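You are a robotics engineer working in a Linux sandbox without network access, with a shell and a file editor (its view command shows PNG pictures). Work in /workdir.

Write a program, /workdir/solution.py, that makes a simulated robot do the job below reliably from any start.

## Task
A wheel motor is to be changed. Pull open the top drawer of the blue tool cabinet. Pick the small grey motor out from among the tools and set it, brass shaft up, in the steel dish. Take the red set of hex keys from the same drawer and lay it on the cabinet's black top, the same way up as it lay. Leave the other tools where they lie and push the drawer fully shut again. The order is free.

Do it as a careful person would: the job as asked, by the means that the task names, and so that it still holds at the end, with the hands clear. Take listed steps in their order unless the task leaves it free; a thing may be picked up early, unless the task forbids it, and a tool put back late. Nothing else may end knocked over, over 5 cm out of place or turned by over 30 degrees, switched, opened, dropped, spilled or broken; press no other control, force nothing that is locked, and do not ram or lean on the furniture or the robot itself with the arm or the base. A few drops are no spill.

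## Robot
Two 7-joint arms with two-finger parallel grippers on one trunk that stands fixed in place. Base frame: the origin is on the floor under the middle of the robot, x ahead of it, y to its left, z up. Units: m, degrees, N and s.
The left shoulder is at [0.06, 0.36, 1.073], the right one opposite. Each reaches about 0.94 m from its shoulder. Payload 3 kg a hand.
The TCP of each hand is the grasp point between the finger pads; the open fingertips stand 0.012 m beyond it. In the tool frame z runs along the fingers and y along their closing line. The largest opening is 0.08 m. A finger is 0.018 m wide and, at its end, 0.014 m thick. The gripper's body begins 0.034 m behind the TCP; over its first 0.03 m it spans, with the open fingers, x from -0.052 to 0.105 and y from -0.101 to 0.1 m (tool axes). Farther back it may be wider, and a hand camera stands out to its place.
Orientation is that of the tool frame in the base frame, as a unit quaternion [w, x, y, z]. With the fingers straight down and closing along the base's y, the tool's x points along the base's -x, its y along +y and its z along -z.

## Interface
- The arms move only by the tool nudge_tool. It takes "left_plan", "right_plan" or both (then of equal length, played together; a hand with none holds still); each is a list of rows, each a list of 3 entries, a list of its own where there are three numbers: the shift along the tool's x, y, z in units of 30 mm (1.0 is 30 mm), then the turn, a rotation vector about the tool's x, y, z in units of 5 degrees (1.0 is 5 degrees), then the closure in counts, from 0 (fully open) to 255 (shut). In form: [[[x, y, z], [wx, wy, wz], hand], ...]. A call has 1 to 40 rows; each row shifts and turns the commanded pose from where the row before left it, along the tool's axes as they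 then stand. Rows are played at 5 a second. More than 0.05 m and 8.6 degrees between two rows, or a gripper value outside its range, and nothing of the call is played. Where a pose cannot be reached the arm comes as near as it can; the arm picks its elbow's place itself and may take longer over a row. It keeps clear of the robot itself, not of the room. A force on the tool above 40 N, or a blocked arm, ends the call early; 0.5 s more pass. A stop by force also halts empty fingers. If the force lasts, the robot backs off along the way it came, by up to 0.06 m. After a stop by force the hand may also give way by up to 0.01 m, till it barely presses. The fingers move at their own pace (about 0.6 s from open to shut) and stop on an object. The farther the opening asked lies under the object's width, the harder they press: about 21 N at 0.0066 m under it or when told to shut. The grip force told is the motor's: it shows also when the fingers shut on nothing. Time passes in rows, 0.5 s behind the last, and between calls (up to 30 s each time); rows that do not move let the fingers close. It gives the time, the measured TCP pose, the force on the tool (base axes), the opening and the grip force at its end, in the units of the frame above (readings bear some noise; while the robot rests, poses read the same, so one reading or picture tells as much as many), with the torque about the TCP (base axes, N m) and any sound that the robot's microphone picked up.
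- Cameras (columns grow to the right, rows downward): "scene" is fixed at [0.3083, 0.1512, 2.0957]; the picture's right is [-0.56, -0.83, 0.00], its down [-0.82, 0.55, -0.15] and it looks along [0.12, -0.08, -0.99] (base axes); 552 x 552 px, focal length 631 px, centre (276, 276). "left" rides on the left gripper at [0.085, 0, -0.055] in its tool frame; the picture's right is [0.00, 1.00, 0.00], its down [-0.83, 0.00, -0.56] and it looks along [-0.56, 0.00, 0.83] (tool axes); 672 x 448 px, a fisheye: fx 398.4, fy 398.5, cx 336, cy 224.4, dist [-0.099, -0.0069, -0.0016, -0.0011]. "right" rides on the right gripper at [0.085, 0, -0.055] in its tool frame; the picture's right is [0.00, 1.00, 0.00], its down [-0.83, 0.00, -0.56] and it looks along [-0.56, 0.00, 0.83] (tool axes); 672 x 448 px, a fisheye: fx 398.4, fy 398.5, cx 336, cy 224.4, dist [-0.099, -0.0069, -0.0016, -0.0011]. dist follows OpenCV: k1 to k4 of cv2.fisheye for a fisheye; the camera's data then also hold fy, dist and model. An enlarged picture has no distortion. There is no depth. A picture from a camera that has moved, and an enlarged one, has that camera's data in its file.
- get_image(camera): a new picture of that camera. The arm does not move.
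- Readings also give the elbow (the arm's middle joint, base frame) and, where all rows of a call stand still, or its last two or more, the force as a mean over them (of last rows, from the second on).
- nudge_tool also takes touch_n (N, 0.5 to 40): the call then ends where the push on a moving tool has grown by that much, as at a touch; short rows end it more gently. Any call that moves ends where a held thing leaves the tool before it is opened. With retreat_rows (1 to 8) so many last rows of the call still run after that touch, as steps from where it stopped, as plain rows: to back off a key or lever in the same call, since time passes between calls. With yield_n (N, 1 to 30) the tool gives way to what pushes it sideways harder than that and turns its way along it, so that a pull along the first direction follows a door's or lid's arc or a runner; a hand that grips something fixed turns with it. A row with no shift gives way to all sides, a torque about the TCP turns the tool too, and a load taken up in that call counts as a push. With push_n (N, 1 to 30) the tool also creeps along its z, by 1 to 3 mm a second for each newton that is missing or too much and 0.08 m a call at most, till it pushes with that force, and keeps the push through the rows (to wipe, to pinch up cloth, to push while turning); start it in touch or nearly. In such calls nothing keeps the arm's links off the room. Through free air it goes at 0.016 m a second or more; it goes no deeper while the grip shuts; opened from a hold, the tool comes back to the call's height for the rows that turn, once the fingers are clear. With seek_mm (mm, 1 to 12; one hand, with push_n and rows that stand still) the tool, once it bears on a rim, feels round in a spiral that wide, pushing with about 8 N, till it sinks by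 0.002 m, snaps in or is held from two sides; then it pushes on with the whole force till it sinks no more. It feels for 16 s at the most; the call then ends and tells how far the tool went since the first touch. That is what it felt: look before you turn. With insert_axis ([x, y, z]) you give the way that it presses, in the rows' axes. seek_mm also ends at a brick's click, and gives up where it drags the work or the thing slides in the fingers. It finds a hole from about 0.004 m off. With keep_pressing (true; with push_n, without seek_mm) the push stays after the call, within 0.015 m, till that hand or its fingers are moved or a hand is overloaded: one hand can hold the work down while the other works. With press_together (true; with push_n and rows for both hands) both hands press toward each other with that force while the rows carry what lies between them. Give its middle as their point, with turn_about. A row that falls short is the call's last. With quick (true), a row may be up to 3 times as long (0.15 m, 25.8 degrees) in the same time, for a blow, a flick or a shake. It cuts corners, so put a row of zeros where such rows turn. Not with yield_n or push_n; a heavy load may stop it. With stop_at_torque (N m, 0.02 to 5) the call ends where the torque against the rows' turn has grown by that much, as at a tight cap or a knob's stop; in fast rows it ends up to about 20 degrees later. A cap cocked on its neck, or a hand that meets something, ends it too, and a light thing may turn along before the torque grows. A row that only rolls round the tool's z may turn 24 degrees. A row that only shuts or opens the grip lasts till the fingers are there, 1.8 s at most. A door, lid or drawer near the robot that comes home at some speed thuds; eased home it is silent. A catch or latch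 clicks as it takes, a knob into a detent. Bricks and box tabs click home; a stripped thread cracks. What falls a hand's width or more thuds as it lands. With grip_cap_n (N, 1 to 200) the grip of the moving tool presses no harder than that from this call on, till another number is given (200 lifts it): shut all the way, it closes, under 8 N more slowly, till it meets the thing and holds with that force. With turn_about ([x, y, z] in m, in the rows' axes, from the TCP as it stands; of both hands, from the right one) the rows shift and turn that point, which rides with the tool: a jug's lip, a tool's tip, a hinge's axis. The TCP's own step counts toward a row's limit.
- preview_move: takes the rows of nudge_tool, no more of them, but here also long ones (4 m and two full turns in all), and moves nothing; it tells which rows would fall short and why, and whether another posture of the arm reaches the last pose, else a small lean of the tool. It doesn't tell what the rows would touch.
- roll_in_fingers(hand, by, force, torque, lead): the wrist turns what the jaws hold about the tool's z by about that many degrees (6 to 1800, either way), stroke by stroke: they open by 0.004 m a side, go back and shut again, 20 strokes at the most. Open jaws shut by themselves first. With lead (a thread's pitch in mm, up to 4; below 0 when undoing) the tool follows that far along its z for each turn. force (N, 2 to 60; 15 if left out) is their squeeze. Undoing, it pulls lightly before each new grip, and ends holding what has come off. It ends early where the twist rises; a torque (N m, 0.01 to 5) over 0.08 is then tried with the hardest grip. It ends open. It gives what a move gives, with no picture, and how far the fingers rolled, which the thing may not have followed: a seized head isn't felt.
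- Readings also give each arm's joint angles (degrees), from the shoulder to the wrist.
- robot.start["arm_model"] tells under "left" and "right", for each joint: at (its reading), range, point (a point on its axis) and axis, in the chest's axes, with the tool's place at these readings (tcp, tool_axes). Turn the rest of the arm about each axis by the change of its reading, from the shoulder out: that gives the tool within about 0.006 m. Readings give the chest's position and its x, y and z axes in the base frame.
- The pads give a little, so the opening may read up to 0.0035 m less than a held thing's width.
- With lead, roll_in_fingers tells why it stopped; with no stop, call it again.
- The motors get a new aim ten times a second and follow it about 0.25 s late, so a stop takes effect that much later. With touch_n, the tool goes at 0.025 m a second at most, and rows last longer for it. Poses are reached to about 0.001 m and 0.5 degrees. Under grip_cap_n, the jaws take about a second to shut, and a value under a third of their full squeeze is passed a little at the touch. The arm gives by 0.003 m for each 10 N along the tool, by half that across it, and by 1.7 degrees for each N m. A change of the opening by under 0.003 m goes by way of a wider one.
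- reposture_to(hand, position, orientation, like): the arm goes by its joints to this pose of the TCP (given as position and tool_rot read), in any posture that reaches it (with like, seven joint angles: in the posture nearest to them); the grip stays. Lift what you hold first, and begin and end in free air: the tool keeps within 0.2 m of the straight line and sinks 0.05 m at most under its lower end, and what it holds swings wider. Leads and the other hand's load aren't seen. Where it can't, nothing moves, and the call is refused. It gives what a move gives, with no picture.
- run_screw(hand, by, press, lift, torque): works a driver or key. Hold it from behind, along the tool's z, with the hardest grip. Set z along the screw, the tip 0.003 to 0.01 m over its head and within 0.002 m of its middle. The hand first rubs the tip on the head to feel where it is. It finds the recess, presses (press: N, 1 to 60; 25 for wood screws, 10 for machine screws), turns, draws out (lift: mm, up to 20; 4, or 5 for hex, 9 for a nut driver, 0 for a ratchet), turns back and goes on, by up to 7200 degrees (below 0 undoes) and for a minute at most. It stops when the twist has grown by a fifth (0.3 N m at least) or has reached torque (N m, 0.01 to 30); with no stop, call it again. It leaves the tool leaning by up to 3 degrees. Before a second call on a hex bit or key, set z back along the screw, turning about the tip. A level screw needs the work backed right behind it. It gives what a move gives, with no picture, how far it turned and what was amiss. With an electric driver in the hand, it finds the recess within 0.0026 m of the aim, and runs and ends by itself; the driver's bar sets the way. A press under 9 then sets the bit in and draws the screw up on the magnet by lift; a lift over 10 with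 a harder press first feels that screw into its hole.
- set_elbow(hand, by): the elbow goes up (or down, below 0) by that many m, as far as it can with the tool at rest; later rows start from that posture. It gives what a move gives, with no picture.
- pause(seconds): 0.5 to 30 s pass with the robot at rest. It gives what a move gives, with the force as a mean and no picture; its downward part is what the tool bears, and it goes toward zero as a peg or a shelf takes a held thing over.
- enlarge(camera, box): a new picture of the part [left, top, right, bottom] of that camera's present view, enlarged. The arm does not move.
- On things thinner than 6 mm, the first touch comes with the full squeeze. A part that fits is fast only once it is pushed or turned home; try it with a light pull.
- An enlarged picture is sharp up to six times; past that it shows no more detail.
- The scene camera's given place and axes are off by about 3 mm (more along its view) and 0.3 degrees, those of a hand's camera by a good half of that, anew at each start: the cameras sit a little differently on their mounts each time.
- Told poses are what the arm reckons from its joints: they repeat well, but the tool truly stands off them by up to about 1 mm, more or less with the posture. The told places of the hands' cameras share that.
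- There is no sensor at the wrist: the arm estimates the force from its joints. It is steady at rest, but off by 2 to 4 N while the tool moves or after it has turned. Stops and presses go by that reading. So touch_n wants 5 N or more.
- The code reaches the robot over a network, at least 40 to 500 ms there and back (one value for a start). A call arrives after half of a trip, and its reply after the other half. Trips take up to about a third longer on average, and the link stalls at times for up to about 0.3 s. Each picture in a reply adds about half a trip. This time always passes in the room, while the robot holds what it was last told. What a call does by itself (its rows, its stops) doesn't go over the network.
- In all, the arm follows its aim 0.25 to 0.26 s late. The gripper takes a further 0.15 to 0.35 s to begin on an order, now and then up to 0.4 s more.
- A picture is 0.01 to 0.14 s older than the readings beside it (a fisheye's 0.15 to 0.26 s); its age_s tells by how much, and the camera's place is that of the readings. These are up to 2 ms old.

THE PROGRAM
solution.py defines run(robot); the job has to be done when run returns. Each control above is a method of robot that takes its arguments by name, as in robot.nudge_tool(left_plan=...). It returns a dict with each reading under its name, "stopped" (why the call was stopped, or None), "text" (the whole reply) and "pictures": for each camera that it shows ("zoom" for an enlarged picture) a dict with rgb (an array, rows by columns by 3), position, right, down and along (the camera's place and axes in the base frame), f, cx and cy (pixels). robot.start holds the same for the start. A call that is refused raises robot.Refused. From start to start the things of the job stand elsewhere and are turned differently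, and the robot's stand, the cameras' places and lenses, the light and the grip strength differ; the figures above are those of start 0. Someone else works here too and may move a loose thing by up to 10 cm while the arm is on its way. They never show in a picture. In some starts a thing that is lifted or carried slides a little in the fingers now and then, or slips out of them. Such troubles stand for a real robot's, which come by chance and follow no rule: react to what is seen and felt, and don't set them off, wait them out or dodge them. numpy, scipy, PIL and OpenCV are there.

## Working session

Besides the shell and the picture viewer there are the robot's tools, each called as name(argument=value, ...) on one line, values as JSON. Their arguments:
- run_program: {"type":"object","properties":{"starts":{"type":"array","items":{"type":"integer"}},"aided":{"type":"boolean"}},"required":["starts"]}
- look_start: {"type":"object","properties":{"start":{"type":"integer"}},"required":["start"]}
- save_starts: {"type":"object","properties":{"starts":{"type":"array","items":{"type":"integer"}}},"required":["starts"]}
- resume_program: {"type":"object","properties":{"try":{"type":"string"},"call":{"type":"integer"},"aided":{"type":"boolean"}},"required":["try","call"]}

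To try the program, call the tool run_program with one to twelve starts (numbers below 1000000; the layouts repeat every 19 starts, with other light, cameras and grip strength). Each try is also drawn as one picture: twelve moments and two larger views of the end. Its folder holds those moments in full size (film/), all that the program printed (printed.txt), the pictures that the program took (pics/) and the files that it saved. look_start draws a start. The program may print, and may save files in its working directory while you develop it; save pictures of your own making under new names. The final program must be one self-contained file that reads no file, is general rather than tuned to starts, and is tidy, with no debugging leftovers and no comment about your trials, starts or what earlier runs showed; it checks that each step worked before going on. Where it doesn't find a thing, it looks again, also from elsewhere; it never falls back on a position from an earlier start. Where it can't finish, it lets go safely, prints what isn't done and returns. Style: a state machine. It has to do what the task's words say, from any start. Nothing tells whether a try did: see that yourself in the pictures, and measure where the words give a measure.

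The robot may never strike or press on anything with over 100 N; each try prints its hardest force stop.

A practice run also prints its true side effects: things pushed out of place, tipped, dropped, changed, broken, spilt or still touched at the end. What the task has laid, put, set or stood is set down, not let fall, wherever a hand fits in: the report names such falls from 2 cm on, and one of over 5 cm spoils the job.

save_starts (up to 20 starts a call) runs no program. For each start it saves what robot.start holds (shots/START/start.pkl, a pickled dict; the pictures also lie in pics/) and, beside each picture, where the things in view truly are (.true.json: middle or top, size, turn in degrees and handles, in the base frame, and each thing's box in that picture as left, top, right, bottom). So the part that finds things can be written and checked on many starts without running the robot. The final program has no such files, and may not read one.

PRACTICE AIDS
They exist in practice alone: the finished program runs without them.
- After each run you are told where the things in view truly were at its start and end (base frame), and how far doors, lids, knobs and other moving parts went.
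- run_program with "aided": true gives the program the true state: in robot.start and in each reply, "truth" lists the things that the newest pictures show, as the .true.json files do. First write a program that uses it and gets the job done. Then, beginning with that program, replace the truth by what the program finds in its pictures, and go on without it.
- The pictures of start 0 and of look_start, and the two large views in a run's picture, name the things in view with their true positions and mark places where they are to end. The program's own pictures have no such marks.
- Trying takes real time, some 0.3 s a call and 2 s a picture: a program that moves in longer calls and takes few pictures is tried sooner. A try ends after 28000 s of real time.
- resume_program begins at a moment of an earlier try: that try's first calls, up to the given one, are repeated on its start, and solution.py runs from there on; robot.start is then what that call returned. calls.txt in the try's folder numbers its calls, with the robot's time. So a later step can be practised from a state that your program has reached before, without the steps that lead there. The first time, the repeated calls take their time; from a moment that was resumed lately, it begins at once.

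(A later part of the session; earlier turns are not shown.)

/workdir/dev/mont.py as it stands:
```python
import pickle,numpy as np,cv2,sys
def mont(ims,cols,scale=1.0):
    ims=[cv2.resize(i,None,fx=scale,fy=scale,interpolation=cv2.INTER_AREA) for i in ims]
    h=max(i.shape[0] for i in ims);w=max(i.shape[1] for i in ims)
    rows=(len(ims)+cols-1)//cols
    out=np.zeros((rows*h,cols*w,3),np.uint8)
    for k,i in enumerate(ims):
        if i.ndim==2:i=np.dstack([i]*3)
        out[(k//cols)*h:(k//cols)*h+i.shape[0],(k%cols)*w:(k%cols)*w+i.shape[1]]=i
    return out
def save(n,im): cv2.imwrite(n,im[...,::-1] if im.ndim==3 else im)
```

```bash
cd /workdir && wc -l src/*.py && cat src/a_head.py src/f_arm.py
```

```text
  141 src/a_head.py
  101 src/b_shapes.py
  218 src/c_vision.py
  146 src/d_cabinet.py
  107 src/e_scene.py
  148 src/f_arm.py
  169 src/g_plan.py
  318 src/h_job.py
 1348 total
"""Fetch the spare wheel motor and the hex key set from the tool cabinet.

The job is a state machine (class Job, at the end of the file). Things are found
by fitting painted shape models to the hand cameras' pictures; grasps and
set-downs are chosen against a height map of what stands around them.

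Lengths are in metres and angles in degrees. Poses are 4 x 4 matrices in the base frame.
"""
from collections import Counter
from contextlib import suppress
from copy import copy
from dataclasses import dataclass
from enum import Enum, auto
from itertools import product

import cv2
import numpy as np
from scipy.optimize import least_squares
from scipy.spatial.transform import Rotation

# The cabinet's own frame has its origin on the floor under the middle of the shut
# handle's front face; u runs into the cabinet and v to the left.
MAT_U, MAT_V, MAT_Z = (0.041, 0.480), 0.328, 0.960      # the black top
CASE_U, CASE_V, RIM_Z = (0.032, 0.492), 0.340, 0.968    # the blue rim round it
PANEL_U, PANEL_Z = (0.034, 0.053), 0.931                # the drawer's blue front
LIP_Z, LIP_HEIGHT = 0.9165, 0.025                       # the handle's turned-down lip
TRAY_U, TRAY_V, TRAY_Z = 0.056, 0.300, 0.852            # inside of the drawer
WALL_Z = 0.911                                          # top of the drawer's walls
PULL = 0.362                                            # a little short of the runners' end
DISH_RADIUS, DISH_FLOOR_Z, DISH_RIM_Z = 0.059, 0.971, 0.994
TOOLS_Z, ODDMENTS_Z, BINDER_Z = 0.894, 0.994, 1.290     # heights allowed for other things
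CLEAR_Z = 1.055                                         # a loaded hand clears all but the binder
HIGH_Z = 1.150                                          # and here it may turn any way

FULL_OPENING = 0.080
FINGERTIP = 0.012
GIVE = 0.0035                                           # of the hand, after it has felt a touch
HANDLE_LANE_Y = 0.12                                    # the right wrist passes the trunk here
CAMERA = np.array([0.085, 0.0, -0.055])                 # in the tool frame
UP = np.array([0.0, 0.0, 1.0])
FINGERS_DOWN = np.diag([-1.0, 1.0, -1.0])


class Trouble(Exception):
    """A step cannot be carried out."""


# ---------------------------------------------------------------- geometry

def turn(axis, degrees):
    return Rotation.from_euler(axis, degrees, degrees=True).as_matrix()


def turn_by(vector):
    return Rotation.from_rotvec(vector, degrees=True).as_matrix()


def unit(vector):
    return np.asarray(vector, float) / np.linalg.norm(vector)


def swing(start, end):
    """Rotation vector of the shortest turn from one direction to another."""
    axis = np.cross(start, end)
    size = np.linalg.norm(axis)
    angle = np.degrees(np.arctan2(size, np.dot(start, end)))
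    return angle * (axis / size if size > 1e-9 else np.array([1.0, 0.0, 0.0]))


def pose(position, rotation=np.eye(3)):
    """One pose, or a stack of them."""
    position, rotation = np.asarray(position, float), np.asarray(rotation, float)
    out = np.zeros(np.broadcast_shapes(position.shape[:-1], rotation.shape[:-2]) + (4, 4))
    out[..., :3, :3], out[..., :3, 3], out[..., 3, 3] = rotation, position, 1.0
    return out


def carry(frame, points):
    """Points given in a frame (or in each of a stack of frames), in that frame's parent."""
    return np.asarray(points, float) @ np.swapaxes(frame[..., :3, :3], -1, -2) + (
        frame[..., None, :3, 3] if frame.ndim > 2 else frame[:3, 3])


def shifted(frame, offset):
    return pose(frame[..., :3, 3] + offset, frame[..., :3, :3])


def at_height(frame, z):
    out = frame.copy()
    out[..., 2, 3] = z
    return out


def gap(first, second):
    """Distance and angle between poses."""
    cosine = ((first[..., :3, :3] * second[..., :3, :3]).sum((-1, -2)) - 1) / 2
    return (np.linalg.norm(first[..., :3, 3] - second[..., :3, 3], axis=-1),
            np.degrees(np.arccos(np.clip(cosine, -1, 1))))


def near(first, second, distance, angle):
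    apart, turned = gap(first, second)
    return (apart <= distance) & (turned <= angle)


def tilt(frame):
    return np.degrees(np.arccos(np.clip(frame[2, 2], -1, 1)))


def hand_rotation(yaw, lean):
    """Fingers down and tipped ahead by `lean`, with the camera behind them."""
    return turn("z", yaw) @ turn("y", -lean) @ FINGERS_DOWN


def wrapped(degrees):
    return (degrees + 180) % 360 - 180


def bearing(vector):
    return np.degrees(np.arctan2(vector[..., 1], vector[..., 0]))


def box(*values):
    return np.array(list(product(*values)), float)


def skin(xs, ys, zs, step):
    """Points spread over the faces of a box."""
    grid = box(*(np.linspace(a, b, int(np.ceil((b - a) / step)) + 1) for a, b in (xs, ys, zs)))
    return grid[((grid == grid.min(0)) | (grid == grid.max(0))).any(1)]


def drum(radius, zs, x=0.0, y=0.0, sides=14):
    angles = np.linspace(0, 2 * np.pi, sides, endpoint=False)
    return np.array([(x + radius * np.cos(a), y + radius * np.sin(a), z) for a in angles for z in zs])


def ramp(value, low, high):
    return np.clip((value - low) / (high - low), 0.0, 1.0)




# ---------------------------------------------------------------- the arms

BRISK, STEADY, GENTLE, CREEP = 0.040, 0.028, 0.006, 0.0025  # m a row


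class Arm:
    """One arm: its kinematics, its readings and its moves."""

    def __init__(self, robot, readings, side):
        self.robot, self.readings, self.side = robot, readings, side
        model = readings["arm_model"][side]
        chest = pose(readings["chest position"], np.transpose(readings["chest axes"]))
        self.model_joints = np.array(model["at"])
        self.model_tool = chest @ pose(model["tcp"], np.transpose(model["tool_axes"]))
        self.pivots = carry(chest, model["point"])
        self.axes = np.array([chest[:3, :3] @ unit(axis) for axis in model["axis"]])
        self.middle, self.half_range = np.mean(model["range"], 1), np.ptp(model["range"], axis=1) / 2
        self.shoulder = self.pivots[1]
        self.outward = np.sign(self.shoulder[1])
        self.aim, self.closure = self.pose, 0   # as last commanded

    @property
    def pose(self):
        w, x, y, z = self.readings[f"{self.side}_tool_rot"]
        return pose(self.readings[f"{self.side}_position"], Rotation.from_quat([x, y, z, w]).as_matrix())

    @property
    def joints(self):
        return np.array(self.readings[f"{self.side}_joint angles"])

    @property
    def opening(self):
        return self.readings[f"{self.side}_opening"]

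    def forward(self, joints):
        """Tool poses, joint pivots and joint axes for a stack of postures."""
        frame, pivots, axes = pose(np.zeros((len(joints), 3))), [], []
        for pivot, axis, angles in zip(self.pivots, self.axes, (joints - self.model_joints).T):
            pivots.append(carry(frame, [pivot])[:, 0])
            axes.append(frame[:, :3, :3] @ axis)
            spin = turn_by(angles[:, None] * axis)
            frame = frame @ pose(pivot - spin @ pivot, spin)
        return frame @ self.model_tool, np.stack(pivots, 1), np.stack(axes, 1)

    def solve(self, goals):
        """Elbow-up postures for a stack of poses, and the strain of each (infinite if out of reach)."""
        joints = np.tile([0.0, 10.0, 0.0, 100.0, 0.0, 70.0, 0.0], (len(goals), 1))
        joints[:, 0] = bearing(goals[:, :3, 3] - self.shoulder) * self.axes[0, 2]
        freedom = np.array([1, 1, 0.1, 1, 1, 1, 1])
        for attempt in range(16):
            tool, pivots, axes = self.forward(joints)
            twist = Rotation.from_matrix(goals[:, :3, :3] @ tool[:, :3, :3].transpose(0, 2, 1)).as_rotvec()
            if attempt == 0:
                joints[:, 6] += np.degrees((twist * axes[:, 6]).sum(1))
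                continue
            error = np.hstack([goals[:, :3, 3] - tool[:, :3, 3], 0.3 * twist])
            effect = np.dstack([np.cross(axes, tool[:, None, :3, 3] - pivots), 0.3 * axes]) * freedom[:, None]
            damped = effect.transpose(0, 2, 1) @ effect + 1e-4 * np.eye(6)
            change = np.degrees((effect @ np.linalg.solve(damped, error[..., None]))[..., 0]) * freedom
            joints += change * 20 / np.maximum(abs(change).max(1, keepdims=True), 20)
        joints = self.middle + wrapped(joints - self.middle)
        margin = (self.half_range - abs(joints - self.middle)).min(1)
        elbow, forearm, wrist = joints[:, 3], abs(joints[:, 4]), joints[:, 5]
        strain = ramp(margin, 35, 8) + 1.5 * ramp(elbow, 55, 33) + ramp(forearm, 40, 80) + ramp(wrist, 30, 10)
        reached = (np.linalg.norm(error, axis=1) < 0.001) & (margin > 8) & (elbow > 33) & (wrist > 5)
        return joints, np.where(reached, strain, np.inf)

    def path(self, start, goal, step, at_least=1):
        """Poses along a straight line, turning the way round that suits the last joint."""
        change = goal[:3, :3] @ start[:3, :3].T
        lean = swing(change.T @ UP, UP)
        yaw = bearing((change @ turn_by(-lean))[:, 0])
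        if max(start[2, 2], goal[2, 2]) < -0.5 and abs(yaw) > 20:
            before, after = self.solve(np.array([start, goal]))[0]
            by_joints = (after - before)[[0, 6]] @ np.sign(self.axes[[0, 6], 2])
            yaw = by_joints + wrapped(yaw - by_joints)
        shift = goal[:3, 3] - start[:3, 3]
        angle_step = min(8.0, 300 * step)
        rows = max(np.linalg.norm(shift) / step, np.hypot(yaw, np.linalg.norm(lean)) / angle_step, at_least)
        count = int(np.ceil(rows - 0.05))
        return [pose(start[:3, 3] + share * shift, turn("z", share * yaw) @ turn_by(share * lean) @ start[:3, :3])
                for share in np.arange(1, count + 1) / count]

    def follow(self, goals, step, **options):
        """Go through these poses in straight lines; tell why that was stopped, or None."""
        poses = [self.aim]
        for goal in goals:
            poses += self.path(poses[-1], goal, step)
        changes = np.linalg.inv(poses[:-1]) @ poses[1:]
        spins = Rotation.from_matrix(changes[:, :3, :3]).as_rotvec(degrees=True)
        rows = [[(change[:3, 3] / 0.03).tolist(), (spin / 5).tolist(), self.closure]
                for change, spin in zip(changes, spins)]
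        for first in range(0, len(rows), 40):
            self.readings.update(self.robot.nudge_tool(**{f"{self.side}_plan": rows[first:first + 40]}, **options))
            if self.readings["stopped"]:
                self.aim = self.pose
                return self.readings["stopped"]
        self.aim = poses[-1]
        return None

    def rest(self):
        """Let the arm come to a standstill in free air."""
        self.readings.update(self.robot.pause(seconds=0.5))
        self.aim = self.pose

    def move(self, *goals, step=BRISK):
        """Go through free air."""
        stopped = self.follow(goals, step)
        if not stopped and not near(self.pose, goals[-1], 0.008, 4):
            self.rest()
            self.untwist(tolerance=8)
            stopped = self.follow(goals[-1:], step)
        if stopped or not near(self.pose, goals[-1], 0.008, 4):
            self.rest()
            raise Trouble(f"the {self.side} hand did not get there ({stopped or 'out of reach'})")

    def feel(self, goal, force=6.0, step=CREEP):
        """Go toward a pose until something is touched; tell whether it was."""
        return bool(self.follow([goal], step, touch_n=force))

    def grip(self, opening):
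        self.closure = int(round(255 * (1 - min(opening / FULL_OPENING, 1.0))))
        self.follow([self.aim], CREEP)

    def untwist(self, tolerance=25):
        """Bring the elbow back up if it has wandered, provided the hand is high in the air."""
        joints, strain = (result[0] for result in self.solve(self.aim[None]))
        if self.aim[2, 3] > HIGH_Z - 0.02 and np.isfinite(strain) and abs(joints - self.joints).max() > tolerance:
            x, y, z, w = Rotation.from_matrix(self.aim[:3, :3]).as_quat().tolist()
            with suppress(self.robot.Refused):
                self.readings.update(self.robot.reposture_to(
                    hand=self.side, position=self.aim[:3, 3].tolist(), orientation=[w, x, y, z], like=joints.tolist()))
            self.rest()

    def within_reach(self, goal):
        """That pose, drawn toward the shoulder as far as comfort asks."""
        draws = np.arange(0, 0.2, 0.02)
        goals = shifted(goal, np.outer(draws, unit((self.shoulder - goal[:3, 3]) * [1, 1, 0])))
        return goals[np.argmin(self.solve(goals)[1] + 10 * draws)]

    def look(self, *held):
        """A picture from this hand's camera, less what its fingers and their load hide."""
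        self.rest()
        picture = self.robot.get_image(camera=self.side)["pictures"][self.side]
        fingers = [box(*ranges) for ranges in finger_boxes(self.opening)]
        return View(picture, [carry(self.pose, body) for body in (*fingers, *held)])
```

```bash
cd /workdir && cat src/h_job.py
```

```text
# ---------------------------------------------------------------- the job

class State(Enum):
    FIND_CABINET = auto()
    FEEL_HANDLE = auto()
    OPEN_DRAWER = auto()
    SURVEY = auto()
    CHOOSE = auto()
    INSPECT = auto()
    TAKE = auto()
    CARRY = auto()
    ALIGN = auto()
    SET_DOWN = auto()
    PUT_BACK = auto()
    SHUT_DRAWER = auto()
    RECOVER = auto()
    FINISH = auto()


class Job:
    """Each state is the method of its name; it checks its own work and returns the next state."""

    def __init__(self, robot):
        self.robot = robot
        readings = dict(robot.start)
        self.arms = [Arm(robot, readings, side) for side in ("right", "left")]
        self.arm = self.arms[0]     # the one at work; the other is parked
        self.scene = None
        self.part = self.grasp = self.place = None
        self.gripped = False        # whether the fingers were last shut on the part
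        self.laid = set()           # parts that were set down, and did not fall, where they are
        self.failed_grasps = []
        self.failed_state = None
        self.tries = Counter()

    def run(self):
        state = State.FIND_CABINET
        while state is not None:
            self.tries[state] += 1
            try:
                state = getattr(self, state.name.lower())()
            except (Trouble, self.robot.Refused) as trouble:
                print(f"{state.name}: {trouble}")
                if state is not State.RECOVER:
                    self.failed_state = state
                state = State.RECOVER if self.tries[State.RECOVER] < 25 else State.FINISH

    @property
    def holding(self):
        return self.gripped and self.arm.opening > 0.002

    @property
    def drawer_is_shut(self):
        return self.scene.travel < 0.003

    # ---- shared moves

    def park(self, arm):
        arm.move(pose(arm.shoulder + [0.22, 0.30 * arm.outward, 0.2], hand_rotation(55 * arm.outward, 0)))
        arm.untwist()

    def stand_ready(self, arm):
        """Bring this hand, fingers down, before the robot, and the other out of its way."""
        if arm is not self.arm:
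            self.park(self.arm)
            self.arm = arm
        arm.move(pose([0.45, 0.12 * arm.outward, 1.2], FINGERS_DOWN))
        arm.untwist(tolerance=12)

    def withdraw(self):
        """Straight up, back from over the top if need be, and up again."""
        arm = self.arm
        goals = [at_height(arm.aim, max(arm.aim[2, 3], CLEAR_Z))]
        u = self.scene.local(arm.aim[:3, 3])[0]
        goals.append(at_height(shifted(goals[0], -max(u, 0) * self.scene.cabinet[:3, 0]), max(arm.aim[2, 3], HIGH_Z)))
        arm.move(goals[0], arm.within_reach(goals[1]), step=STEADY)
        arm.untwist()

    def overlook(self, u, v, z, lean):
        """Take a picture from high over the cabinet."""
        arm = self.arm
        arm.closure = 0
        arm.move(arm.within_reach(self.scene.cabinet @ pose([u, v * arm.outward, z], hand_rotation(0, lean))))
        return arm.look()

    def at_handle(self, u, z=LIP_Z):
        """The right hand level before the handle's lip, one finger above the other."""
        v = np.clip(self.scene.local([0.0, HANDLE_LANE_Y, 0.0])[1], -0.2, 0.2)
        return self.scene.cabinet @ pose([u, v, z], turn("y", -85) @ hand_rotation(90, 0))

    def go_before_handle(self, opening):
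        self.stand_ready(self.arms[0])
        self.arm.grip(opening)
        u = -self.scene.travel - 0.035
        self.arm.move(self.at_handle(-0.06, HIGH_Z), self.at_handle(u, 1.08))
        self.arm.move(self.at_handle(u), step=STEADY)

    def leave_handle(self):
        u = max(self.scene.local(self.arm.aim[:3, 3])[0] - 0.035, -PULL - 0.035)
        self.arm.move(self.at_handle(u, self.arm.aim[2, 3]), step=GENTLE)
        self.arm.move(self.at_handle(u, 1.08), self.at_handle(-0.06, HIGH_Z))
        self.stand_ready(self.arm)

    def fingertip_u(self):
        """Where the shut fingertips were when they felt a touch; the hand has given way since."""
        return self.scene.local(carry(self.arm.pose, (FINGERTIP + GIVE) * UP))[0]

    def check_hold(self):
        if not self.holding:
            raise Trouble(f"the {self.part.name} is not in the hand")

    def let_go(self):
        arm = self.arm
        arm.grip(arm.opening + 0.012)
        self.gripped = False
        arm.move(shifted(arm.aim, 0.045 * UP), step=GENTLE)
        self.withdraw()

    # ---- states

    def find_cabinet(self):
        self.park(self.arms[1])
        for x, y in ((0.50, 0.06), (0.40, -0.08), (0.40, 0.18), (0.58, -0.05)):
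            self.arm.move(pose([x, y, 1.27], hand_rotation(0, 5)))
            cabinet = find_cabinet(self.arm.look())
            if cabinet is not None:
                self.scene = Scene(cabinet)
                return State.FEEL_HANDLE
        return State.FINISH

    def feel_handle(self):
        """Touch the shut drawer, to know exactly where shut is."""
        self.go_before_handle(0.0)
        if not self.arm.feel(self.at_handle(0.005), force=7, step=0.0015):
            raise Trouble("the handle is not where it was seen")
        self.scene.cabinet = self.scene.cabinet @ pose([self.fingertip_u(), 0, 0])
        self.arm.move(self.at_handle(-0.035), step=GENTLE)
        return State.OPEN_DRAWER

    def open_drawer(self):
        arm = self.arm
        arm.grip(0.06)
        arm.move(self.at_handle(0.003), step=0.012)
        arm.grip(0.0)
        if abs(arm.opening - LIP_HEIGHT) > 0.006:
            raise Trouble("the fingers did not get the handle")
        start, self.scene.travel = self.fingertip_u(), PULL
        arm.move(self.at_handle(0.003 - PULL), step=0.012)
        if abs(arm.opening - LIP_HEIGHT) > 0.006:
            raise Trouble("the handle slipped from the fingers")
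        self.scene.travel = start - self.fingertip_u()
        arm.grip(0.06)
        self.leave_handle()
        return State.SURVEY

    def survey(self):
        scene = self.scene
        for shift in (0.0, 0.07, -0.07):
            tray_views = [self.overlook(-0.15 + shift, v, 1.2, -20) for v in (-0.04, 0.14) if not self.drawer_is_shut]
            scene.survey([self.overlook(-0.03, 0.06 + shift, 1.25, 15)], tray_views)
            if all(shape in scene.poses for shape in (DISH, MOTOR, KEYS)):
                break
        return State.CHOOSE

    def choose(self):
        """Go on with the part that is easier to get at, or with the drawer if none is left."""
        scene = self.scene
        waiting = [part for part in (MOTOR, KEYS) if part in scene.poses and self.tries[part] < 12
                   and not (part in self.laid and scene.is_placed(part))]
        options = [(part, choose_grasp(self.arms, part, scene, self.failed_grasps)) for part in waiting]
        options = [option for option in options if option[1] is not None]
        if options:
            self.part, self.grasp = min(options, key=lambda option: option[1].cost)
            self.tries[self.part] += 1
            return State.INSPECT
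        return State.FINISH if self.drawer_is_shut or self.tries[State.SHUT_DRAWER] >= 4 else State.SHUT_DRAWER

    def inspect(self):
        """Look at the part from close by, and settle the grasp by that picture."""
        scene, part = self.scene, self.part
        if self.grasp.arm is not self.arm:
            self.stand_ready(self.grasp.arm)
        viewpoint = choose_viewpoint(self.arm, scene.poses[part][:3, 3], self.grasp.tool, scene.relief())
        self.arm.move(at_height(viewpoint, max(viewpoint[2, 3], 1.1)), viewpoint)
        frame = scene.resight(part, self.arm.look())
        if frame is None:
            raise Trouble(f"the {part.name} is no longer there")
        scene.poses[part] = frame
        grasp = choose_grasp([self.arm], part, scene, self.failed_grasps)
        self.grasp = grasp or self.grasp
        return State.TAKE

    def take(self):
        arm, scene, part, grasp = self.arm, self.scene, self.part, self.grasp
        self.failed_grasps.append(grasp.tool)
        above = shifted(grasp.tool, 0.075 * UP)
        arm.move(at_height(above, max(above[2, 3], 1.02)), above)
        frame = scene.resight(part, arm.look())
        if frame is None or not near(frame, scene.poses[part], 0.008, 10):
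            raise Trouble(f"the {part.name} is no longer there")
        arm.grip(grasp.opening)
        arm.feel(grasp.tool, step=0.004)
        if not near(arm.pose, grasp.tool, 0.004, 3):
            raise Trouble(f"something is in the way to the {part.name}")
        self.laid.discard(part)
        arm.grip(0.0)
        for _ in range(4):
            if arm.opening > grasp.width + 0.001:  # held askew: each new grip turns it more into line
                arm.grip(arm.opening + 0.005)
                arm.grip(0.0)
        self.gripped = True
        self.check_hold()
        width = arm.opening
        self.failed_grasps.pop()
        arm.move(shifted(arm.aim, 0.02 * UP), step=GENTLE)
        self.check_hold()
        if arm.opening < min(width, grasp.width) - 0.008:
            raise Trouble(f"the {part.name} is barely held")
        return State.CARRY

    def carry(self):
        arm, scene, part = self.arm, self.scene, self.part
        relief = scene.relief(without=part)
        self.place = choose_place(self.grasp, part, arm.aim, scene, relief)
        if self.place is None:
            raise Trouble(f"there is no way to set the {part.name} down")
        arm.move(*route(arm, arm.aim, at_height(self.place.tool, CLEAR_Z), scene, relief), step=BRISK)
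        self.check_hold()
        return State.ALIGN

    def align(self):
        """Over the place, see how the key set sits in the fingers, or where the dish is now."""
        arm, scene, part, grasp = self.arm, self.scene, self.part, self.grasp
        if part is KEYS:
            grasp.hold = fit_held(part, arm.look(), arm.pose, grasp.hold)
        elif self.place.final and not scene.sight_dish([arm.look(carry(grasp.hold, part.corners))]):
            raise Trouble("the dish is no longer there")
        self.check_hold()
        self.place = choose_place(grasp, part, arm.aim, scene, scene.relief(without=part))
        if self.place is None or not near(at_height(self.place.tool, CLEAR_Z), arm.aim, 0.025, 35):
            if self.tries[State.ALIGN] % 4 == 0:
                raise Trouble("the place keeps changing")
            return State.CARRY
        return State.SET_DOWN

    def set_down(self):
        arm, tool = self.arm, self.place.tool
        arm.move(shifted(tool, 0.055 * UP), step=STEADY)
        touched = arm.feel(shifted(tool, -0.012 * UP), step=0.0035)
        self.check_hold()
        sunk = 0.016 if arm.opening > self.grasp.width - 0.008 else 0.04
        if not touched or arm.pose[2, 3] > tool[2, 3] + sunk:
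            raise Trouble(f"the {self.part.name} did not touch down where it should")
        self.laid.add(self.part)
        self.let_go()
        return State.SURVEY

    def put_back(self):
        """Set the held part down where it was taken."""
        arm, tool = self.arm, self.grasp.tool
        if not near(at_height(arm.aim, tool[2, 3]), tool, 0.005, 5):
            clear = at_height(arm.aim, max(arm.aim[2, 3], CLEAR_Z))
            arm.move(*route(arm, tool, clear, self.scene, self.scene.relief(without=self.part))[::-1])
        arm.feel(shifted(tool, -0.004 * UP), step=0.0035)
        self.let_go()
        return State.SURVEY

    def shut_drawer(self):
        arm = self.arm
        self.go_before_handle(0.0)
        if not arm.feel(self.at_handle(-0.06), force=15, step=0.01):
            arm.feel(self.at_handle(0.0), force=22)
        self.scene.travel = -self.fingertip_u()
        self.leave_handle()
        return State.SURVEY if self.tries[State.SURVEY] else State.FEEL_HANDLE

    def recover(self):
        """Get the hand free and empty, then take the job up again where that makes sense."""
        arm, failed = self.arm, self.failed_state
        if failed is State.FIND_CABINET:
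            return State.FIND_CABINET
        if failed in (State.FEEL_HANDLE, State.OPEN_DRAWER, State.SHUT_DRAWER):
            arm.grip(0.06)
            if arm.aim[2, 2] > -0.3:
                self.leave_handle()
            return {State.FEEL_HANDLE: State.FIND_CABINET, State.OPEN_DRAWER: State.SHUT_DRAWER,
                    State.SHUT_DRAWER: State.CHOOSE}[failed]
        if self.holding and failed is not State.PUT_BACK:
            return State.PUT_BACK
        if self.holding:
            arm.feel(at_height(arm.aim, TRAY_Z), step=0.004)
            self.let_go()
        self.gripped = False
        self.withdraw()
        return State.SURVEY

    def finish(self):
        scene = self.scene
        with suppress(Trouble, self.robot.Refused):
            if self.holding:
                self.arm.feel(at_height(self.arm.aim, TRAY_Z), step=0.004)
                self.let_go()
            if self.arm.aim[2, 3] > CLEAR_Z:
                self.park(self.arm)
        if scene is None:
            print("Not done: the cabinet was not found.")
            return
        for done, what in ((scene.is_placed(MOTOR), "the motor does not stand shaft up in the dish"),
                           (scene.is_placed(KEYS), "the hex key set does not lie right way up on the top"),
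                           (self.drawer_is_shut, "the drawer is not shut")):
            if not done:
                print(f"Not done: {what}.")


def run(robot):
    Job(robot).run()
```

```bash
cd /workdir && cat dev/tail.py dev/brief.py dev/build.sh dev/pv.py; ls runs | tail -20
```

```text
# ======== development harness
import pickle, time, traceback
np.set_printoptions(precision=3, suppress=True, linewidth=200)
NAMES = {"dish": "weighing dish", "motor": "spare wheel motor", "hex key set": "hex key set", "tape measure": "tape measure"}
TRUTH = {}
import builtins
def print(*a):
    with open("log.txt", "a") as f: builtins.print(*a, file=f)
class Proxy:
    def __init__(s, robot):
        s._r = robot; s.Refused = robot.Refused; s.n = 0
        s.start = {k: v for k, v in robot.start.items() if k != "truth"}
        s.last = dict(s.start); s.note(robot.start)
    def note(s, r):
        for t in r.get("truth") or []:
            old = TRUTH.get(t["name"]); TRUTH[t["name"]] = t
            if t["name"] in ("weighing dish", "spare wheel motor", "hex key set") and old and (np.linalg.norm(np.subtract(old["centre"], t["centre"])) > 0.0025 or abs(old["tilt"] - t["tilt"]) > 2):
                rel = ""
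                for h in ("left", "right"):
                    w, x, y, z = s.last[h + "_tool_rot"]; R = Rotation.from_quat([x, y, z, w]).as_matrix()
                    d = (np.array(t["centre"]) - s.last[h + "_position"]) @ R
                    if np.linalg.norm(d) < 0.05: rel = "in hand %s" % np.round(d * 1000)
                print("        TRUE", t["name"][:7], t["centre"], "yaw", t["yaw"], "tilt", t["tilt"], rel or "FROM %s" % old["centre"])
    def __getattr__(s, name):
        f = getattr(s._r, name)
        def call(**k):
            r = f(**k); s.n += 1
            s.last.update({a: b for a, b in r.items() if a not in ("pictures", "truth", "text")})
            if name in ("get_image", "enlarge"):
                print("    #%d" % s.n, name, k)
                pickle.dump(dict(r, readings=dict(s.last), known=dict(TRUTH)), open("p%03d.pkl" % s.n, "wb"))
            elif name == "pause": pass
            elif name == "preview_move":
                print("    #%d" % s.n, name, r["text"][:300])
            else:
                h = k.get("hand") or ("left" if "left_plan" in k else "right")
                w, x, y, z = r[h + "_tool_rot"]; R = Rotation.from_quat([x, y, z, w]).as_matrix()
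                print("    #%d %.0fs %s %s n%d%s" % (s.n, r["time_s"], name[:5], h[0], len(k.get(h + "_plan", [])), " T%g" % k["touch_n"] if "touch_n" in k else ""),
                      r[h + "_position"], "ypr %.0f %.0f %.0f" % (wrapped(bearing(R[:, 1]) - 90), np.degrees(np.arcsin(-R[2, 0])), np.degrees(np.arcsin(R[2, 1]))),
                      "F", r[h + "_contact_force"], "op", r[h + "_opening"], r[h + "_grip_force"], "J", [int(round(a)) for a in r[h + "_joint angles"]],
                      ("STOP " + r["stopped"][:200]) if r["stopped"] else "", [(a, b) for a, b in r.items() if "sound" in a or "heard" in a] or "")
            if "short" in r["text"] or "near as" in r["text"] or "reach" in r["text"]: print("NOTE", r["text"][:400].replace("\n", " / "))
            s.note(r)
            return {a: b for a, b in r.items() if a != "truth"}
        return call

def errs(scene):
    out = []
    for shape, frame in scene.poses.items():
        t = TRUTH.get(NAMES[shape.name])
        if t: out.append("%s %s %.0f t%.0f/%d" % (shape.name[:4], np.round((frame[:2, 3] - t["centre"][:2]) * 1000), 0 if shape is DISH else wrapped(bearing(frame[:3, 0]) - t["yaw"]), tilt(frame), t["tilt"]))
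        else: out.append("%s at %s t%.0f" % (shape.name[:4], frame[:3, 3], tilt(frame)))
    return " | ".join(out)

def traced(name):
    f = getattr(Job, name)
    def g(self):
        print("==", name); t0 = time.process_time()
        r = f(self)
        if name in ("survey", "inspect", "align"): print("  seen:", errs(self.scene), "cpu %.1f" % (time.process_time() - t0))
        if name in ("choose", "inspect") and self.grasp: print("  grasp:", self.part and self.part.name, self.grasp.arm.side, "cost %.1f" % self.grasp.cost, self.grasp.tool[:3, 3], "w", self.grasp.width, "op %.3f" % self.grasp.opening, "hold", self.grasp.hold[:3, 3])
        if name in ("carry", "align") and self.place: print("  place:", self.place.tool[:3, 3], "cost %.1f" % self.place.cost)
        if name in ("find_cabinet", "feel_handle", "open_drawer", "survey", "shut_drawer") and "top tool cabinet drawer" in TRUTH:
            d = TRUTH["top tool cabinet drawer"]
            print("  cabinet err", np.round((self.scene.cabinet[:2, 3] - d["handles"][0][:2] - [d["now"], 0]) * 1000, 1), "yaw %.2f" % bearing(self.scene.cabinet[:3, 0]), "travel %.4f" % self.scene.travel, d["now"])
        return r
    setattr(Job, name, g)
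for _s in State: traced(_s.name.lower())
_resight = settle_level
def run(robot):
    try:
        Job(Proxy(robot)).run()
    except Exception:
        print("CRASH", traceback.format_exc()); builtins.print("CRASH")
import sys,glob,re
import numpy as np
def key(d): return (d.split('_')[0],int(d.split('start')[1]))
for d in sorted([g for a in sys.argv[1:] for g in glob.glob('/workdir/runs/'+a)],key=key):
    out=[];lasthand=None;n=0;state=''
    for l in open(d+'/log.txt'):
        l=l.strip()
        if l.startswith('#'):
            n=l.split()[0]
            if 'STOP' in l and not re.search(r' T\d',l): out.append('\n   '+l[:30]+l[l.index('STOP'):][:90])
            elif 'STOP' in l and state=='take': out.append('[touch %s]'%n)
            if 'heard' in l and 'shut' not in state: out.append('[%s %s]'%(n,l[l.index('heard')+8:-2]))
        elif l.startswith('=='): state=l[3:];out.append(state[:4])
        elif l.startswith('TRUE'):
            if 'in hand' in l:
                h=np.array(l.split('in hand [')[1][:-1].split(),float)
                if lasthand is not None and state in('lift','carry','set_down','align') and abs(h-lasthand).max()>=3: out.append('\n   SLID %s %s was %s\n'%(n,l,lasthand))
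                lasthand=h
            elif 'shut' not in state and 'open' not in state and not(state in('survey',) and 'take' not in out): out.append('\n   %s %s\n'%(n,l))
        elif re.match('[A-Z_]+:|CRASH|Not done|NOTE',l): out.append('\n   !! %s %s\n'%(n,l[:170]))
        if state=='take': lasthand=None
    print(d.split('/')[-1],' '.join(out).replace('\n \n','\n'))
#!/bin/bash
cd /workdir; cat src/*.py > dev/sol.py
if [ "$1" = dbg ]; then cat dev/sol.py dev/tail.py > solution.py; elif [ "$1" = clean ]; then cp dev/sol.py solution.py; fi
import sys,pickle,glob;sys.path.insert(0,'/workdir/dev')
import sol;from sol import *
from mont import *
np.set_printoptions(precision=3,suppress=True,linewidth=200)
class P:
    def __init__(s,f):
        s.f=f;r=pickle.load(open(f,'rb'));(s.h,s.pic),=r['pictures'].items();s.T=dict(r['known']);s.T.update({t['name']:t for t in r.get('truth',[])});s.now={t['name'] for t in r.get('truth',[])};s.r=r['readings']
        if s.h in('left','right'):
            w,x,y,z=s.r[s.h+'_tool_rot'];s.tool=pose(s.r[s.h+'_position'],Rotation.from_quat([x,y,z,w]).as_matrix());s.op=s.r[s.h+'_opening'];s.holding=s.r[s.h+'_grip_force']>5 and s.op>0.02
        if 'top tool cabinet drawer' in s.T:
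            d=s.T['top tool cabinet drawer'];s.scene=Scene(pose([d['handles'][0][0]+d['now'],d['handles'][0][1],0]));s.scene.travel=d['now']
    def view(s,*held):
        if s.h not in('left','right'):return View(s.pic)
        return View(s.pic,[carry(s.tool,b) for b in [box(*r) for r in finger_boxes(s.op)]+list(held)])
def get(run,n): return P(glob.glob('/workdir/runs/%s/p%03d.pkl'%(run,n))[0])
if __name__=='__main__':
    ims=[]
    for a in sys.argv[1:]:
        run,ns=a.split(':')
        for n in ns.split(','): ims.append(get(run,int(n)).pic['rgb'])
    save('/workdir/dev/m.png',mont(ims,min(3,len(ims)),0.7 if len(ims)>2 else 1))
005_start18
006_start0
007_start0
008_start0
009_start0
010_start1
011_start0
012_start0
013_start1
013_start12
013_start18
013_start2
013_start4
013_start8
014_start18
014_start3
014_start5
014_start6
014_start7
014_start9
```

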